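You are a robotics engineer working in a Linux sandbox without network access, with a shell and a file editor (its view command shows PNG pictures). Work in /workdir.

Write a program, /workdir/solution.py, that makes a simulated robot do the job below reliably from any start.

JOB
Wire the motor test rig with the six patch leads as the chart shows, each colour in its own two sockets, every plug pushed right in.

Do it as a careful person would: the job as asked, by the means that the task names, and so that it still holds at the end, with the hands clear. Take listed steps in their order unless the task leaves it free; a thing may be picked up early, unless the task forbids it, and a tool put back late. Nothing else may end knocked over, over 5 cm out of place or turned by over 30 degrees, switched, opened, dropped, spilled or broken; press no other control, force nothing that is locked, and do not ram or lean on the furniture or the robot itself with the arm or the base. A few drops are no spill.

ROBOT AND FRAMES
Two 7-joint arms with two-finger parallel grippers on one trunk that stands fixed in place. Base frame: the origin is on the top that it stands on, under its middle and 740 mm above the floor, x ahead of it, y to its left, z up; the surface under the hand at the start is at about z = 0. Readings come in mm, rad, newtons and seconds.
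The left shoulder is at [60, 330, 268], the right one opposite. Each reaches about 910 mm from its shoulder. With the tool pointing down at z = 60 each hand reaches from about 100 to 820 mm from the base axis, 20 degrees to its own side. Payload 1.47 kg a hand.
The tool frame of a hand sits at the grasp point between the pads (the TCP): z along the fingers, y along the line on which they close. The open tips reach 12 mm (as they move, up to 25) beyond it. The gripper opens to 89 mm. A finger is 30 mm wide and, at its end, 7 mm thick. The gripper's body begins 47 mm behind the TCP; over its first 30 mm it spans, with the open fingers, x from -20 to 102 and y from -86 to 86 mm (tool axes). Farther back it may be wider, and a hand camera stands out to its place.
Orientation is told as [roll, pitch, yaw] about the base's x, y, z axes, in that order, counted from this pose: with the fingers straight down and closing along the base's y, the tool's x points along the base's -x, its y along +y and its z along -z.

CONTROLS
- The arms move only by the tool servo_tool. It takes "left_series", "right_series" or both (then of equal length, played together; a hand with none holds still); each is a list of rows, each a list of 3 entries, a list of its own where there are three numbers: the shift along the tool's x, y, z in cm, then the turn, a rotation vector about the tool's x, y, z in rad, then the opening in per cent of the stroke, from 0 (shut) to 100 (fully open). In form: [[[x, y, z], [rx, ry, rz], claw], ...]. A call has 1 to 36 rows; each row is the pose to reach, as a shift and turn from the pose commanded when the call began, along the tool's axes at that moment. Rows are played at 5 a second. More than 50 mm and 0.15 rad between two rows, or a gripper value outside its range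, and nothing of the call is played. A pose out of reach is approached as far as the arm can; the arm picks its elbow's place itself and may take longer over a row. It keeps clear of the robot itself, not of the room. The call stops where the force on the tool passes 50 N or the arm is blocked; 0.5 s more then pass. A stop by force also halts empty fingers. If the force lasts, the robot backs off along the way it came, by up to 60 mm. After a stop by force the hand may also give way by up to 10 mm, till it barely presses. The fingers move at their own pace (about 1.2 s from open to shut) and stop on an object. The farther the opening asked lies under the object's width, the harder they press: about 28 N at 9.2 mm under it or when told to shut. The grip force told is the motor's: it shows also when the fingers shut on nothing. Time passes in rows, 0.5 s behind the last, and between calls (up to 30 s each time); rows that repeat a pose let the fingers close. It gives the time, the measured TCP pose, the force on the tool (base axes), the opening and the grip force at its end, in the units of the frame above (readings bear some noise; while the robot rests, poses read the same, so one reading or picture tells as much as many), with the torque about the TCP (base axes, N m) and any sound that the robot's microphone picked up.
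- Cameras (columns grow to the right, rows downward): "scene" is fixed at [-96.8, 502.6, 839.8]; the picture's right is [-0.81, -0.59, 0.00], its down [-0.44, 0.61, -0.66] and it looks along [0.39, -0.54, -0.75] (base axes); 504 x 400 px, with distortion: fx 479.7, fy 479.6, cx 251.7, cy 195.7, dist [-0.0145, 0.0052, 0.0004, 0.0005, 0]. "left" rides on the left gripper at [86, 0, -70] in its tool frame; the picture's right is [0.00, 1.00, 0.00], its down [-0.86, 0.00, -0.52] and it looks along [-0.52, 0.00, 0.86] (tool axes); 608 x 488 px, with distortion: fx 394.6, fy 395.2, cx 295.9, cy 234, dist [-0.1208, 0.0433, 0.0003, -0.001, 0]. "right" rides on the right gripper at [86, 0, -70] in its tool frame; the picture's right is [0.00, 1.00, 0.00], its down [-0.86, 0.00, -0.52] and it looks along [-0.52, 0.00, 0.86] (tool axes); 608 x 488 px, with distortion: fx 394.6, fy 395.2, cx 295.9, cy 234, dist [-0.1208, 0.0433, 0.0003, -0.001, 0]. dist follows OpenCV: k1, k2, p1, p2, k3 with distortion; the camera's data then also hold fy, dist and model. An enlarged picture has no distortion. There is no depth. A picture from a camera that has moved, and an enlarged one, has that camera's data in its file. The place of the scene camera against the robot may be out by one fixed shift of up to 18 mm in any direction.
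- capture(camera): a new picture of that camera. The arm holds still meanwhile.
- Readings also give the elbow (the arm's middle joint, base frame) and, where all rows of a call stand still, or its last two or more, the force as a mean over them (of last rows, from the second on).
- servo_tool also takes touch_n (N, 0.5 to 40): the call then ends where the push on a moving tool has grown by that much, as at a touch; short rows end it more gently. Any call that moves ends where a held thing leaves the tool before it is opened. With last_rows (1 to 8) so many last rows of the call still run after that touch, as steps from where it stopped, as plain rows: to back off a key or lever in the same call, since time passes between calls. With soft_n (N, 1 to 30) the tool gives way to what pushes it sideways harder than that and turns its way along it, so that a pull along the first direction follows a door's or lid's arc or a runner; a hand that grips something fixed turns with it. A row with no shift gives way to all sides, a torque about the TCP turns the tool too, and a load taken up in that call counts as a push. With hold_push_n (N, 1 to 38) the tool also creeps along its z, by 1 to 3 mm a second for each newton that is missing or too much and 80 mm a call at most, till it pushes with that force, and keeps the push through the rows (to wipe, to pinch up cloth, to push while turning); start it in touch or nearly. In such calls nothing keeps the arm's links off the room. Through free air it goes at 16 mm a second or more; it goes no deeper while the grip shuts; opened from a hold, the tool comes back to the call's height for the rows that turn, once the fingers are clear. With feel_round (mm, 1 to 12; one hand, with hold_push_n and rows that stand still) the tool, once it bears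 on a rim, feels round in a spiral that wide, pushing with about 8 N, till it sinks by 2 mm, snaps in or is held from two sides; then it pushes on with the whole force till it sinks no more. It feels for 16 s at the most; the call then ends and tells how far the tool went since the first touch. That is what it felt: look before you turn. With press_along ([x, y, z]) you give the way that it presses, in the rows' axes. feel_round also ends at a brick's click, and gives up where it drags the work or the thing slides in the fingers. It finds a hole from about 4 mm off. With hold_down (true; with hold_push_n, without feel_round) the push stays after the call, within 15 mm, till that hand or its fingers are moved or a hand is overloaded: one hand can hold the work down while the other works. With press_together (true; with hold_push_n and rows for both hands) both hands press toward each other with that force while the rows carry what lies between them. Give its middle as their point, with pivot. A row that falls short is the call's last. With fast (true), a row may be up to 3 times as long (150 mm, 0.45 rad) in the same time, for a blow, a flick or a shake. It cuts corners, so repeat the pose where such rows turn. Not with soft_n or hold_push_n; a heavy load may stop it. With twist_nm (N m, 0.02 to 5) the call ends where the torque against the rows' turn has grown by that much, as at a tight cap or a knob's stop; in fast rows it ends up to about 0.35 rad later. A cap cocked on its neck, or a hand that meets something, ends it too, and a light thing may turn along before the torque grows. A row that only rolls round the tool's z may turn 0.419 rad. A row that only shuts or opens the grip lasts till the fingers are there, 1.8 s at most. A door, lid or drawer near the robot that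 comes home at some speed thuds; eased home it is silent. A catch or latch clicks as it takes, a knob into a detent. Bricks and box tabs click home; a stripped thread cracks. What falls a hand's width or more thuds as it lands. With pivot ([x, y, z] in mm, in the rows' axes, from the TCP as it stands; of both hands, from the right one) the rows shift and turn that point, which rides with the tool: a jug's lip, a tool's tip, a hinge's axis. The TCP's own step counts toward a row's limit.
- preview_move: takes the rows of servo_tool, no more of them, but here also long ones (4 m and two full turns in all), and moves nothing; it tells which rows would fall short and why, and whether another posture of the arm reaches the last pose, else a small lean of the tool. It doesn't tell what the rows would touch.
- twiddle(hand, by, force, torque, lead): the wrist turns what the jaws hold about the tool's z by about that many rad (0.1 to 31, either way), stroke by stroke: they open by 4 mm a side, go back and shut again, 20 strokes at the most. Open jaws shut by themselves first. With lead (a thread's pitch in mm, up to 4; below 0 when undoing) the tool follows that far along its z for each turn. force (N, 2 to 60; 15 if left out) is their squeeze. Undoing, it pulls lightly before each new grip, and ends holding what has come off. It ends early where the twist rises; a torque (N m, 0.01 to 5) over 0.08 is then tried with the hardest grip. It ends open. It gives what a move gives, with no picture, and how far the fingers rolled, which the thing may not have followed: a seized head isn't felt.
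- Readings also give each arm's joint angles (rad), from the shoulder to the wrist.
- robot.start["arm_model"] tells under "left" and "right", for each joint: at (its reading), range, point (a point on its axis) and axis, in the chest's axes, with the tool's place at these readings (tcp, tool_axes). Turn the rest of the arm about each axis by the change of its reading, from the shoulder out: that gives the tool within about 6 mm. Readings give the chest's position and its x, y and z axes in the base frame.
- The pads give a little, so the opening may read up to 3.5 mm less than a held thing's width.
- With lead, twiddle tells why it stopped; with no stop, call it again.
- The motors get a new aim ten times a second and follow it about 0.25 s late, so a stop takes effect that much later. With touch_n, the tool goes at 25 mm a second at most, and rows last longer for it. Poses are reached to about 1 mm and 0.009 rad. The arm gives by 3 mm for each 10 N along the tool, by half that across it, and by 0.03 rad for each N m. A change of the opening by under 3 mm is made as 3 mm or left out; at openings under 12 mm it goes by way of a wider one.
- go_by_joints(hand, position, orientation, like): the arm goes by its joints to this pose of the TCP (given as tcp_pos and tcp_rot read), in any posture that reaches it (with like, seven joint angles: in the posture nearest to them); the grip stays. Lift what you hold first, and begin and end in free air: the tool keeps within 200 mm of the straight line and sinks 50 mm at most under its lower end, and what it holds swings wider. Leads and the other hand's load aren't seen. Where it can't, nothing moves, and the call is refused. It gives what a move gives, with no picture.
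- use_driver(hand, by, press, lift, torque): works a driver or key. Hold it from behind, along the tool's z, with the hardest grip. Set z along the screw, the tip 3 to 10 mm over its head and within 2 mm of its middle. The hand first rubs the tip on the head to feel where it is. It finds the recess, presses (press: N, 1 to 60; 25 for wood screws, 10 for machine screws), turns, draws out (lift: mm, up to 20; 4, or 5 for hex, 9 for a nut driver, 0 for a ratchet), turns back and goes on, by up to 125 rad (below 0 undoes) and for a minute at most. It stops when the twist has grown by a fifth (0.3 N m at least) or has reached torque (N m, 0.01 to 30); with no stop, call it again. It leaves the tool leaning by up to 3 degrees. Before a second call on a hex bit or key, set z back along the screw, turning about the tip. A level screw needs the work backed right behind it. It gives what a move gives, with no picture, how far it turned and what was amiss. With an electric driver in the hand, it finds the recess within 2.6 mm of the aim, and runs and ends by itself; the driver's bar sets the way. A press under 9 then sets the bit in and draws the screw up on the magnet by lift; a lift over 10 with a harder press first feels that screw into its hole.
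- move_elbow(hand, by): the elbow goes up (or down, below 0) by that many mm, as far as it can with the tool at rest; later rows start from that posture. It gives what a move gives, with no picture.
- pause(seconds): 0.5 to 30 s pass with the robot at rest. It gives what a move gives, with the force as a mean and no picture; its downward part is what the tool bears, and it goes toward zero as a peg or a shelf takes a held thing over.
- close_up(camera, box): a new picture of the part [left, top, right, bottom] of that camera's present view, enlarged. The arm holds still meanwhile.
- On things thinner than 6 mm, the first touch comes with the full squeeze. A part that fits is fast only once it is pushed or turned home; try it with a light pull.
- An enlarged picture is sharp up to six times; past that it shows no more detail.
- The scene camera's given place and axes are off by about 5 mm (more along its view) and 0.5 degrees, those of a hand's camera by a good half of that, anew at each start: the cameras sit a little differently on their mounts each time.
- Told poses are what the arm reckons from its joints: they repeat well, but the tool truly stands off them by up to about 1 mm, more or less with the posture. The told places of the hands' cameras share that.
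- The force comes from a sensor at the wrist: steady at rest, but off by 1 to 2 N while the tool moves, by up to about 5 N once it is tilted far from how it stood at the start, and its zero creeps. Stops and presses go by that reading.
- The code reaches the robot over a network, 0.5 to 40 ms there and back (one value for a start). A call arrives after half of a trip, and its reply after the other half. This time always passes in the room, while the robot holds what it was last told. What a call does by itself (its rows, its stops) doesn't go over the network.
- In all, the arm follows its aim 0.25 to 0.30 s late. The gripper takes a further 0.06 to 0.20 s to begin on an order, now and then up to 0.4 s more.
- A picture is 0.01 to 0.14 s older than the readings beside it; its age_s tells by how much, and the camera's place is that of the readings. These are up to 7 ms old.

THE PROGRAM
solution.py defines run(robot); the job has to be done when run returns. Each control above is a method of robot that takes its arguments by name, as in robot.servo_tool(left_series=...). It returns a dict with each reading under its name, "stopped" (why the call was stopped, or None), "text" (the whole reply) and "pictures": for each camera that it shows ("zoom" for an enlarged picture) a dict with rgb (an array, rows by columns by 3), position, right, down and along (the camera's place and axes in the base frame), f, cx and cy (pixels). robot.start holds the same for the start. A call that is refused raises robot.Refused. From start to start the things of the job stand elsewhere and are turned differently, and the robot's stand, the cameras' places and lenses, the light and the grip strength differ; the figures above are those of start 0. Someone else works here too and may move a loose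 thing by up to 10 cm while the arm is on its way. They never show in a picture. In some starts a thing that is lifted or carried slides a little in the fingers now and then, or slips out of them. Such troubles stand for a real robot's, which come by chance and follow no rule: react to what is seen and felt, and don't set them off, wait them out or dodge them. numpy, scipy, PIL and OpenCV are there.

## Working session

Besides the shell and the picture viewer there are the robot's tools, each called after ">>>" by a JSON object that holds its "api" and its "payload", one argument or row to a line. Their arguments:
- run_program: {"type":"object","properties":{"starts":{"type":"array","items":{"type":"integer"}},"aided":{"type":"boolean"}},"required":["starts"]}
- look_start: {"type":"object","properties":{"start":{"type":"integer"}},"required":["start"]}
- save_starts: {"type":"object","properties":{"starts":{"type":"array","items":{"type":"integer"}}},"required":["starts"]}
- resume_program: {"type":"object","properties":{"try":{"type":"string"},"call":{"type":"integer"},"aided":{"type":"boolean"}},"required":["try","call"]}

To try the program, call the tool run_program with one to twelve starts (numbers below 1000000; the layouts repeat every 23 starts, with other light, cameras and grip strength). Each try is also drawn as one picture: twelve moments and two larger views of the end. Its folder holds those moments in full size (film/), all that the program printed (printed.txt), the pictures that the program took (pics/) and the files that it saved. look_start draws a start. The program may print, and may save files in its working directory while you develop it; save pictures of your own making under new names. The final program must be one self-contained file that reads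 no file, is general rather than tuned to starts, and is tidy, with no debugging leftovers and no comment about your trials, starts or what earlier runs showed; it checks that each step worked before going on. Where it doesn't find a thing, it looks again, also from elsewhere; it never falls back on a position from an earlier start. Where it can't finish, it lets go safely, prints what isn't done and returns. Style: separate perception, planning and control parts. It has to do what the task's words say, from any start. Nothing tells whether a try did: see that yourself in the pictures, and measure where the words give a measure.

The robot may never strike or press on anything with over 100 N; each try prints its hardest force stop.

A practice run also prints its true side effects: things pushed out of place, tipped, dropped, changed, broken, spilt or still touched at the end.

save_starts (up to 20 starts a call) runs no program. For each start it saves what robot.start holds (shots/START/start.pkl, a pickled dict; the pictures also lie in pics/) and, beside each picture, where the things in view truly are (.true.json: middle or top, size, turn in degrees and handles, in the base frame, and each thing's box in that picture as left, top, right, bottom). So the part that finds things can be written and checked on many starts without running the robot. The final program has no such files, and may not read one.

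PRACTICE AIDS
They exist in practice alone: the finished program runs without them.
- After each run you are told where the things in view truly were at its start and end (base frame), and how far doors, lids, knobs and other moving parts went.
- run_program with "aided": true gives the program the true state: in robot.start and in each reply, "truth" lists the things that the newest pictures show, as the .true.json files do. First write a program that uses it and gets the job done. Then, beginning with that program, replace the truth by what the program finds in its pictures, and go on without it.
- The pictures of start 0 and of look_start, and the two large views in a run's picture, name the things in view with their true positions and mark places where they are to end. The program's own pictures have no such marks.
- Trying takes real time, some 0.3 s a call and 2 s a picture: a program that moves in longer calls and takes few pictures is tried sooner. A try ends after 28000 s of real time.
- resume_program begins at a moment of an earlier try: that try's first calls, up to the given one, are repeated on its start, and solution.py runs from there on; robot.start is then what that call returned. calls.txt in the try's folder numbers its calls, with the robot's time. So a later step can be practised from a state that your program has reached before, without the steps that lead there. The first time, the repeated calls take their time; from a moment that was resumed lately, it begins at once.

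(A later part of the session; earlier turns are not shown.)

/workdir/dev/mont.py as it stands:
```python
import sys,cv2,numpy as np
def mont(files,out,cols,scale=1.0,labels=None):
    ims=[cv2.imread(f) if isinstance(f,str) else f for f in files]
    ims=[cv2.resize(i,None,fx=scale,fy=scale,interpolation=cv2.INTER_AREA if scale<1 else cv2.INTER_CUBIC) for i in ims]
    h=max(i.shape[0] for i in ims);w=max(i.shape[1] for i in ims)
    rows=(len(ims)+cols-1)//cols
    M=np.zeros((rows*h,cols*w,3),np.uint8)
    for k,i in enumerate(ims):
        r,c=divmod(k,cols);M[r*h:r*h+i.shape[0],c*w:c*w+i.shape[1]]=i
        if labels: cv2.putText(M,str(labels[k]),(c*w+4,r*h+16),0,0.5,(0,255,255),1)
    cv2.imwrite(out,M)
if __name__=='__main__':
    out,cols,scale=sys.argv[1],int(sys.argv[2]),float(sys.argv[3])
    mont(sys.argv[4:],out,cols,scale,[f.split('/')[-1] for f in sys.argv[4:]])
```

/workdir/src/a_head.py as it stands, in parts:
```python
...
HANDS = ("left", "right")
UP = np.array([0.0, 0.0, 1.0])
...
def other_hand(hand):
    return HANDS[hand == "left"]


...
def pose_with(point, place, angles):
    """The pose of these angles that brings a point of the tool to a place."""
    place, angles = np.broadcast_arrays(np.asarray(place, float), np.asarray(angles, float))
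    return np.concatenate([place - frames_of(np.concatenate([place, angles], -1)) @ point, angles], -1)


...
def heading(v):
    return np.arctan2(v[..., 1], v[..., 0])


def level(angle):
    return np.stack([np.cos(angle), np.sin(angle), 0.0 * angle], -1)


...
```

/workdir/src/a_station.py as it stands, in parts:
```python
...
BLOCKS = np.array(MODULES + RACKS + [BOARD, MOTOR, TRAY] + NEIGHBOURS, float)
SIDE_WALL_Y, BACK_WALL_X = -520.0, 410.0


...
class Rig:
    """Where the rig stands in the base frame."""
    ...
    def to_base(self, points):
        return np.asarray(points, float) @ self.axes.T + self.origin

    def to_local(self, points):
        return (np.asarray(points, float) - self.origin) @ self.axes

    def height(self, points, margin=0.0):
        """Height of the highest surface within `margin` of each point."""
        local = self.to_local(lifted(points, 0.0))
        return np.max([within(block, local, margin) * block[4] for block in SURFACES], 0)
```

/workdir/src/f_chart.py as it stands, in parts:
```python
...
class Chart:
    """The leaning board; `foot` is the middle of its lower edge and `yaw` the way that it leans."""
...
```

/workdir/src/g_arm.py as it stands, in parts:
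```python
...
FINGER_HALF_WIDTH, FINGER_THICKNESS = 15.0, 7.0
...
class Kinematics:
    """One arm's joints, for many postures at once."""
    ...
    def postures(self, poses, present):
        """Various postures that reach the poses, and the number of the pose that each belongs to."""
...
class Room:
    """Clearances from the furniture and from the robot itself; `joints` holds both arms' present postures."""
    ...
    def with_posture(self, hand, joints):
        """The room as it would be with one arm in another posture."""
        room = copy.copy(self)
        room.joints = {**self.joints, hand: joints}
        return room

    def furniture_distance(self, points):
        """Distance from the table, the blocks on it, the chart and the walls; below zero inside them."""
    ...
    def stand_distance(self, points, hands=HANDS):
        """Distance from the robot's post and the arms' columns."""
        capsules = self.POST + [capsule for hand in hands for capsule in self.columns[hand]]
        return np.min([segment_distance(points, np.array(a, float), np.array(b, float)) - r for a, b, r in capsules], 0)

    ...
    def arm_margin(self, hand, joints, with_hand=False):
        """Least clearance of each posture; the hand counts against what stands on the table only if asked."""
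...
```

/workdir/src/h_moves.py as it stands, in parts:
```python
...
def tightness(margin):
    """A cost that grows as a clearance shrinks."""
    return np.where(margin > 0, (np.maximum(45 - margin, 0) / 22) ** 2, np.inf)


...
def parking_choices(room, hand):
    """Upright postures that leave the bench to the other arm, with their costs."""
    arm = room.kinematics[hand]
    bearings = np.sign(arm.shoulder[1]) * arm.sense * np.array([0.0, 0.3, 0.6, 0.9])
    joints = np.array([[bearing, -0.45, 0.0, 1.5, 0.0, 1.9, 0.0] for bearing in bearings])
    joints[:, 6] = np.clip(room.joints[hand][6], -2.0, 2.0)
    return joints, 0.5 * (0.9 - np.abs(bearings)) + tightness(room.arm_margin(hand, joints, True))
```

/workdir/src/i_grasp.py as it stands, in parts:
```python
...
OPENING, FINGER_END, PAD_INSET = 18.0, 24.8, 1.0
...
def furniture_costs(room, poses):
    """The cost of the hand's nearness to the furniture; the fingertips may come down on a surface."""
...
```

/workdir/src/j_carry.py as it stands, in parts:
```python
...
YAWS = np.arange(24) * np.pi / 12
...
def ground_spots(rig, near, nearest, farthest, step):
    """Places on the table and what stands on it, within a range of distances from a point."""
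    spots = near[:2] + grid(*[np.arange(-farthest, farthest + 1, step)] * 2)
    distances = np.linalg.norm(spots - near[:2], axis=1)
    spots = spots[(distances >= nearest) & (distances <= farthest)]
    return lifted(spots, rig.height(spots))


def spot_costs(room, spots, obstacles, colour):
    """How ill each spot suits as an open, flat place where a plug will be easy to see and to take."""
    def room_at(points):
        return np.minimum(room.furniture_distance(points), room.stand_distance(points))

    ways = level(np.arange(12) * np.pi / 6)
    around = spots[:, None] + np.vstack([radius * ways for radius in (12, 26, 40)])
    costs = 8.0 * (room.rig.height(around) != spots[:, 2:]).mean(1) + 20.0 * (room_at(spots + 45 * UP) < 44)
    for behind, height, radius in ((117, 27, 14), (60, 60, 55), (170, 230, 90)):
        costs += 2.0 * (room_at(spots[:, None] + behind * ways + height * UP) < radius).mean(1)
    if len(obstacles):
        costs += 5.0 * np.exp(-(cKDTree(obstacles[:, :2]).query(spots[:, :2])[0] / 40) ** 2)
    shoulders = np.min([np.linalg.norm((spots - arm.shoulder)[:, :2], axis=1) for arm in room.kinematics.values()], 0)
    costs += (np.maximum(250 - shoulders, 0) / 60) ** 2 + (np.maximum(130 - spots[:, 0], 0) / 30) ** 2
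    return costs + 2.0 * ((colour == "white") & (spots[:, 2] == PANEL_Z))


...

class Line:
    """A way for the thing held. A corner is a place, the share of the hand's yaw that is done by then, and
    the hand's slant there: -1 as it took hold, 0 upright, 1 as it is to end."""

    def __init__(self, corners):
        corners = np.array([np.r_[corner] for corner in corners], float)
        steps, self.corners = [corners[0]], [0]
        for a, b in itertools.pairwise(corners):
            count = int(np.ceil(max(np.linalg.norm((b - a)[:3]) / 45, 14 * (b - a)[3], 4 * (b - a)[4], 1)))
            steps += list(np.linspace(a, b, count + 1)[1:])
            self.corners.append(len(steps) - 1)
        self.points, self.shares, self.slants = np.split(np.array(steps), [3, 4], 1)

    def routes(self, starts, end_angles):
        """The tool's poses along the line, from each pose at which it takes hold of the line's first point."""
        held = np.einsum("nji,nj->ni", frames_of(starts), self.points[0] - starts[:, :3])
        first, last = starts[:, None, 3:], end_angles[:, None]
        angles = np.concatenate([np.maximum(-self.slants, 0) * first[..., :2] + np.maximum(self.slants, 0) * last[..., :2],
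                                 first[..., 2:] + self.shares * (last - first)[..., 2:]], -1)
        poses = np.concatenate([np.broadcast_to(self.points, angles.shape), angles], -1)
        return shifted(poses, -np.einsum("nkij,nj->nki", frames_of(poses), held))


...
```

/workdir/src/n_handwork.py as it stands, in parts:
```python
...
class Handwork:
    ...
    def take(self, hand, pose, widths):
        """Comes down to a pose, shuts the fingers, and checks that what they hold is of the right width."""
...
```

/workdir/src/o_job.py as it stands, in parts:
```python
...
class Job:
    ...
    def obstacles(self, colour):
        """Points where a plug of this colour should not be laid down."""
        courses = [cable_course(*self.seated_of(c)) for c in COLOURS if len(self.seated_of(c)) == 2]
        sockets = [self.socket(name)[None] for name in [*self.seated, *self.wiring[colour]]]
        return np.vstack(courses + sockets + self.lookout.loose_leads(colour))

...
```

```bash
cd /workdir; python3 - <<'E'
p='src/j_carry.py'; s=open(p).read()
a=s.index("def spot_costs"); b=s.index("class Line:")
s=s[:a]+'''def spot_costs(room, spots, obstacles):
    """How ill each spot suits as an open, flat place for a plug that may miss it by a few centimetres."""
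    ways = level(np.arange(16) * np.pi / 8)
    around = spots[:, None] + np.vstack([radius * ways for radius in (10, 20, 30, 42, 56)])
    above = around + 22 * UP
    uneven = ((room.rig.height(around) != spots[:, 2:]) | (room.furniture_distance(above) < 21.5)
              | (room.stand_distance(above) < 30) | (around[..., 0] < TABLE_EDGE_X))
    crowded = np.exp(-(cKDTree(obstacles[:, :2]).query(around[..., :2])[0] / 22) ** 2)
    return 12.0 * uneven.mean(1) + 5.0 * crowded.mean(1)


def pin_heading_costs(room, spot):
    """For each of YAWS as the pin's heading: how hard a plug that lies flat on the spot would be to take."""
    poses = pose_with(np.array([FINGER_HALF_WIDTH, 0, FINGER_END]), spot + 0.5 * UP - 12 * level(YAWS),
                      np.c_[0 * YAWS, np.full(len(YAWS), -0.55), YAWS])
    reach = np.full(len(YAWS), 4.0)
    for hand, arm in room.kinematics.items():
        away = np.linalg.norm((spot - arm.shoulder)[:2])
        if away < 650:
            cleared = room.cleared_for(hand)
            joints, numbers = arm.postures(poses, room.joints[hand])
            np.minimum.at(reach, numbers, 0.5 * tightness(cleared.arm_margin(hand, joints) - 10) + max(away - 450, 0) / 100)
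    costs = np.minimum(furniture_costs(room, poses) + reach, 4.0)
    return ndimage.gaussian_filter1d(costs, 2.0, mode="wrap")


def landings(room, spots, costs, toward, count=7):
    """The best few places for a plug that comes to lie with its boot `toward` a point: (cost, spot), the best first."""
    choices, costs = [], costs.copy()
    for _ in range(count):
        spot = spots[costs.argmin()]
        pins = heading(toward - spot) + np.array([-0.5, 0.5]) * np.pi
        choices.append((costs.min() + np.interp(pins, YAWS, pin_heading_costs(room, spot), period=2 * np.pi).mean(), spot))
        costs[np.linalg.norm(spots - spot, axis=1) < 45] += 10.0
    return sorted(choices, key=lambda choice: choice[0])


'''+s[b:]
open(p,'w').write(s)
p='src/a_station.py'; s=open(p).read()
s=s.replace("SIDE_WALL_Y, BACK_WALL_X = -520.0, 410.0","SIDE_WALL_Y, BACK_WALL_X = -520.0, 410.0\nTABLE_EDGE_X = -20.0  # in the base frame")
open(p,'w').write(s)
E
cat > /tmp/t.py <<'E'
exec(open('/workdir/dev/dbg.py').read())
def cleared_for(self,hand):
    other=other_hand(hand); j,c=parking_choices(self.with_posture(hand,parking_choices(self,hand)[0][-1]),other); return self.with_posture(other,j[c.argmin()])
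Room.cleared_for=cleared_for
st=pickle.load(open('/workdir/shots/0/start.pkl','rb')); K={h:Kinematics(st,h) for h in HANDS}
for xy in [(330,-15),(330,-115),(280,-165),(330,-215),(280,-265),(330,-315)]:
    rig=Rig(*xy,0); room=Room(rig,K,{h:np.array(st[h+'_joint angles']) for h in HANDS}); room.chart=Chart(rig.to_base([170.,0,0]),0); t0=time.time()
    print(xy)
    for pair in [("+12 V","IN"),("0 V","GROUND"),("PULSE","SPEED"),("POWER","OUT"),("OUT A","PLUS"),("OUT B","MINUS")]:
        line=''
        for n in pair:
            S=rig.sockets[n]; sp=ground_spots(rig,S,115,175,10)
            c=spot_costs(room,sp,np.array([rig.sockets[m] for m in pair]))
            L=landings(room,sp,c,S)
            line+=f'  {n:6s} '+' '.join('%.1f(%4d,%4d,%2d)'%(a,*rig.to_local(b)) for a,b in L[:3])
        print(line)
    print('%.1fs'%((time.time()-t0)/12))
E
python3 /tmp/t.py
```

```text
(330, -15)
  +12 V  0.5( -63,   9,42) 0.6(  67, 309,20) 1.3(  67, -11,42)  IN     0.5( -65, -13,42) 0.9( -45, 157,42) 1.1( -65,  37,42)
  0 V    0.3(  67, 299,20) 0.6( -53, -11,42) 1.1(  17, 309,20)  GROUND 0.7(  53, 157,42) 2.0(-187, 187, 0) 3.4(-227, 147, 0)
  PULSE  0.7(  17, 299,20) 1.7(-193, 219, 0) 2.1( -33, 309,20)  SPEED  3.5(-217,  95, 0) 3.5(-197,  45, 0) 3.5(-187, 135, 0)
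  POWER  0.7(  53, 157,42) 1.3(   3, 167,42) 1.7( -47, 167,42)  OUT    0.6( -65, -17,42) 1.6( -65,  33,42) 1.6( -45,-157,42)
  OUT A  1.6(  63,  13,42) 2.9( -27,-167,42) 3.2(  83, -37,42)  PLUS   1.9(  17,-299,20) 2.3(-193,-189, 0) 2.4( -33,-309,20)
  OUT B  3.1(-217,-157, 0) 3.3(-177,-197, 0) 3.7(-197,  73, 0)  MINUS  0.6(  57,-309,20) 0.6( -53,  11,42) 1.2(  67,  -9,42)
0.8s
(330, -115)
  +12 V  0.6(  67, 309,20) 0.6( -63,   9,42) 0.8( -53, 309,20)  IN     0.8( -45, 157,42) 0.8( -65, -13,42) 1.1( -65,  37,42)
  0 V    0.3(  67, 299,20) 0.6(  17, 309,20) 0.9( -53, -11,42)  GROUND 0.7(  53, 157,42) 2.6(-197, 177, 0) 3.3(-217, -53, 0)
  PULSE  0.3(  17, 299,20) 1.3( -33, 309,20) 1.9( -83, 309,20)  SPEED  2.3(-207, -85, 0) 3.3(-197, -35, 0) 3.5(-247, -55, 0)
  POWER  0.7(  53, 157,42) 1.3(   3, 167,42) 1.3( -47, 167,42)  OUT    1.6( -65,  33,42) 1.9( -65, -17,42) 2.3( -45,-157,42)
  OUT A  1.5(  63,  13,42) 2.7(-197, -97, 0) 3.2(-197, -47, 0)  PLUS   0.8( -63,  11,42) 0.8(  17,-299,20) 2.0( -33,-309,20)
  OUT B  1.6(  63,  13,42) 2.3(-197, -87, 0) 3.2(-247, -67, 0)  MINUS  0.3(  57,-309,20) 0.6(   7,-309,20) 0.8( -53,  11,42)
0.6s
(280, -165)
  +12 V  0.5( -53, 309,20) 0.6(  67, 309,20) 1.2(  -3, 309,20)  IN     1.3( -45, 157,42) 1.6( -65, -13,42) 2.1(  55, 167,42)
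  0 V    0.3(  67, 299,20) 0.6( -63, 309,20) 0.8(  17, 309,20)  GROUND 0.7(  53, 157,42) 1.4(   3, 157,42) 1.6(  63, -13,42)
  PULSE  0.4(  17, 299,20) 0.7(  47, 149,42) 1.3( -33, 309,20)  SPEED  0.7(  13, 145,42) 1.7(  63, -15,42) 2.6( -27,-145,42)
  POWER  0.7(  53, 157,42) 1.3(   3, 167,42) 1.9(  63, -13,42)  OUT    2.4( -65, -17,42) 2.9( -45,-157,42) 3.3( -65,  33,42)
  OUT A  1.5(  63,  13,42) 3.1(  33,  53,42) 3.2(  83, -37,42)  PLUS   1.2(  17,-299,20) 1.8( -33,-309,20) 1.8( -63,  11,42)
  OUT B  1.6(  63,  13,42) 2.4(  63, -37,42) 3.2(-207, -17, 0)  MINUS  0.4(  57,-309,20) 1.1(  67,  -9,42) 1.4(   7,-309,20)
0.7s
(330, -215)
  +12 V  0.2( -53, 309,20) 0.6(  67, 309,20) 1.0(  -3, 309,20)  IN     0.8( -45, 157,42) 1.5( -65, -13,42) 2.1(  55, 167,42)
  0 V    0.1( -63, 309,20) 0.3(  67, 299,20) 0.6(  17, 309,20)  GROUND 0.7(  53, 157,42) 2.3(-197,   7, 0) 3.1(-197, 177, 0)
  PULSE  0.3( -33, 309,20) 0.3(  17, 299,20) 2.1(-203, 269, 0)  SPEED  0.7(  13, 145,42) 1.6(  63, -15,42) 2.4( -27,-145,42)
  POWER  0.7(  53, 157,42) 1.3(   3, 167,42) 1.3( -47, 167,42)  OUT    2.2( -65, -17,42) 2.8( -45,-157,42) 3.3( -65,  33,42)
  OUT A  1.5(  63,  13,42) 3.1(  33,  53,42) 3.2(  83, -37,42)  PLUS   0.5(  17,-299,20) 0.6( -33,-309,20) 2.0( -83,-309,20)
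  OUT B  1.6(  63,  13,42) 2.3(  63, -37,42) 2.8(-227,  43, 0)  MINUS  0.2(   7,-309,20) 0.3(  57,-309,20) 0.7( -63,-309,20)
0.6s
(280, -265)
  +12 V  0.6(  67, 309,20) 1.0(  -3, 309,20) 1.2( -53, 309,20)  IN     2.1(  55, 167,42) 2.2( -65, -13,42) 2.4(   5, 167,42)
  0 V    0.3(  67, 299,20) 0.6(  17, 309,20) 1.2( -63, 309,20)  GROUND 0.7(  53, 157,42) 1.5(   3, 157,42) 2.0(  63, -13,42)
  PULSE  0.3(  17, 299,20) 0.7(  47, 149,42) 0.8( -33, 309,20)  SPEED  0.7(  13, 145,42) 1.7( -37, 145,42) 2.0(  63, -15,42)
  POWER  0.7(  53, 157,42) 1.3(   3, 167,42) 2.1( -47, 167,42)  OUT    2.4( -65, -17,42) 3.1( -45,-157,42) 3.4(  55, 113,42)
  OUT A  1.7(  63,  13,42) 3.2(  83, -37,42) 3.4( -27,-167,42)  PLUS   0.5(  17,-299,20) 0.6( -33,-309,20) 1.4( -83,-309,20)
  OUT B  1.8(  63,  13,42) 2.6(  63, -37,42) 3.4(-187,-187, 0)  MINUS  0.2(   7,-309,20) 0.3(  57,-309,20) 0.5( -63,-309,20)
0.5s
(330, -315)
  +12 V  0.2( -53, 309,20) 0.8(  67, 309,20) 1.0(  -3, 309,20)  IN     1.9( -65, -13,42) 2.1(  55, 167,42) 2.2( -65,  37,42)
  0 V    0.1( -63, 309,20) 0.4(  67, 299,20) 0.6(  17, 309,20)  GROUND 0.7(  53, 157,42) 1.4(  63, -13,42) 1.4(   3, 157,42)
  PULSE  0.3( -33, 309,20) 0.3(  17, 299,20) 2.4(-193, 109, 0)  SPEED  0.7(  13, 145,42) 1.4(  63,  35,42) 1.7(  63, -15,42)
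  POWER  0.7(  53, 157,42) 1.3(   3, 167,42) 1.8(  63, -13,42)  OUT    1.8( -65, -17,42) 2.9( -45,-157,42) 3.3( -65,  33,42)
  OUT A  1.5(  63,  13,42) 2.6( -27,-167,42) 3.1(-187,-127, 0)  PLUS   0.5( -33,-309,20) 0.5(  17,-299,20) 1.8(-213,-259, 0)
  OUT B  1.6(  63,  13,42) 2.3(  63, -37,42) 2.4(-217,-157, 0)  MINUS  0.1( -63,-309,20) 0.2(   7,-309,20) 0.3(  57,-309,20)
0.5s
```

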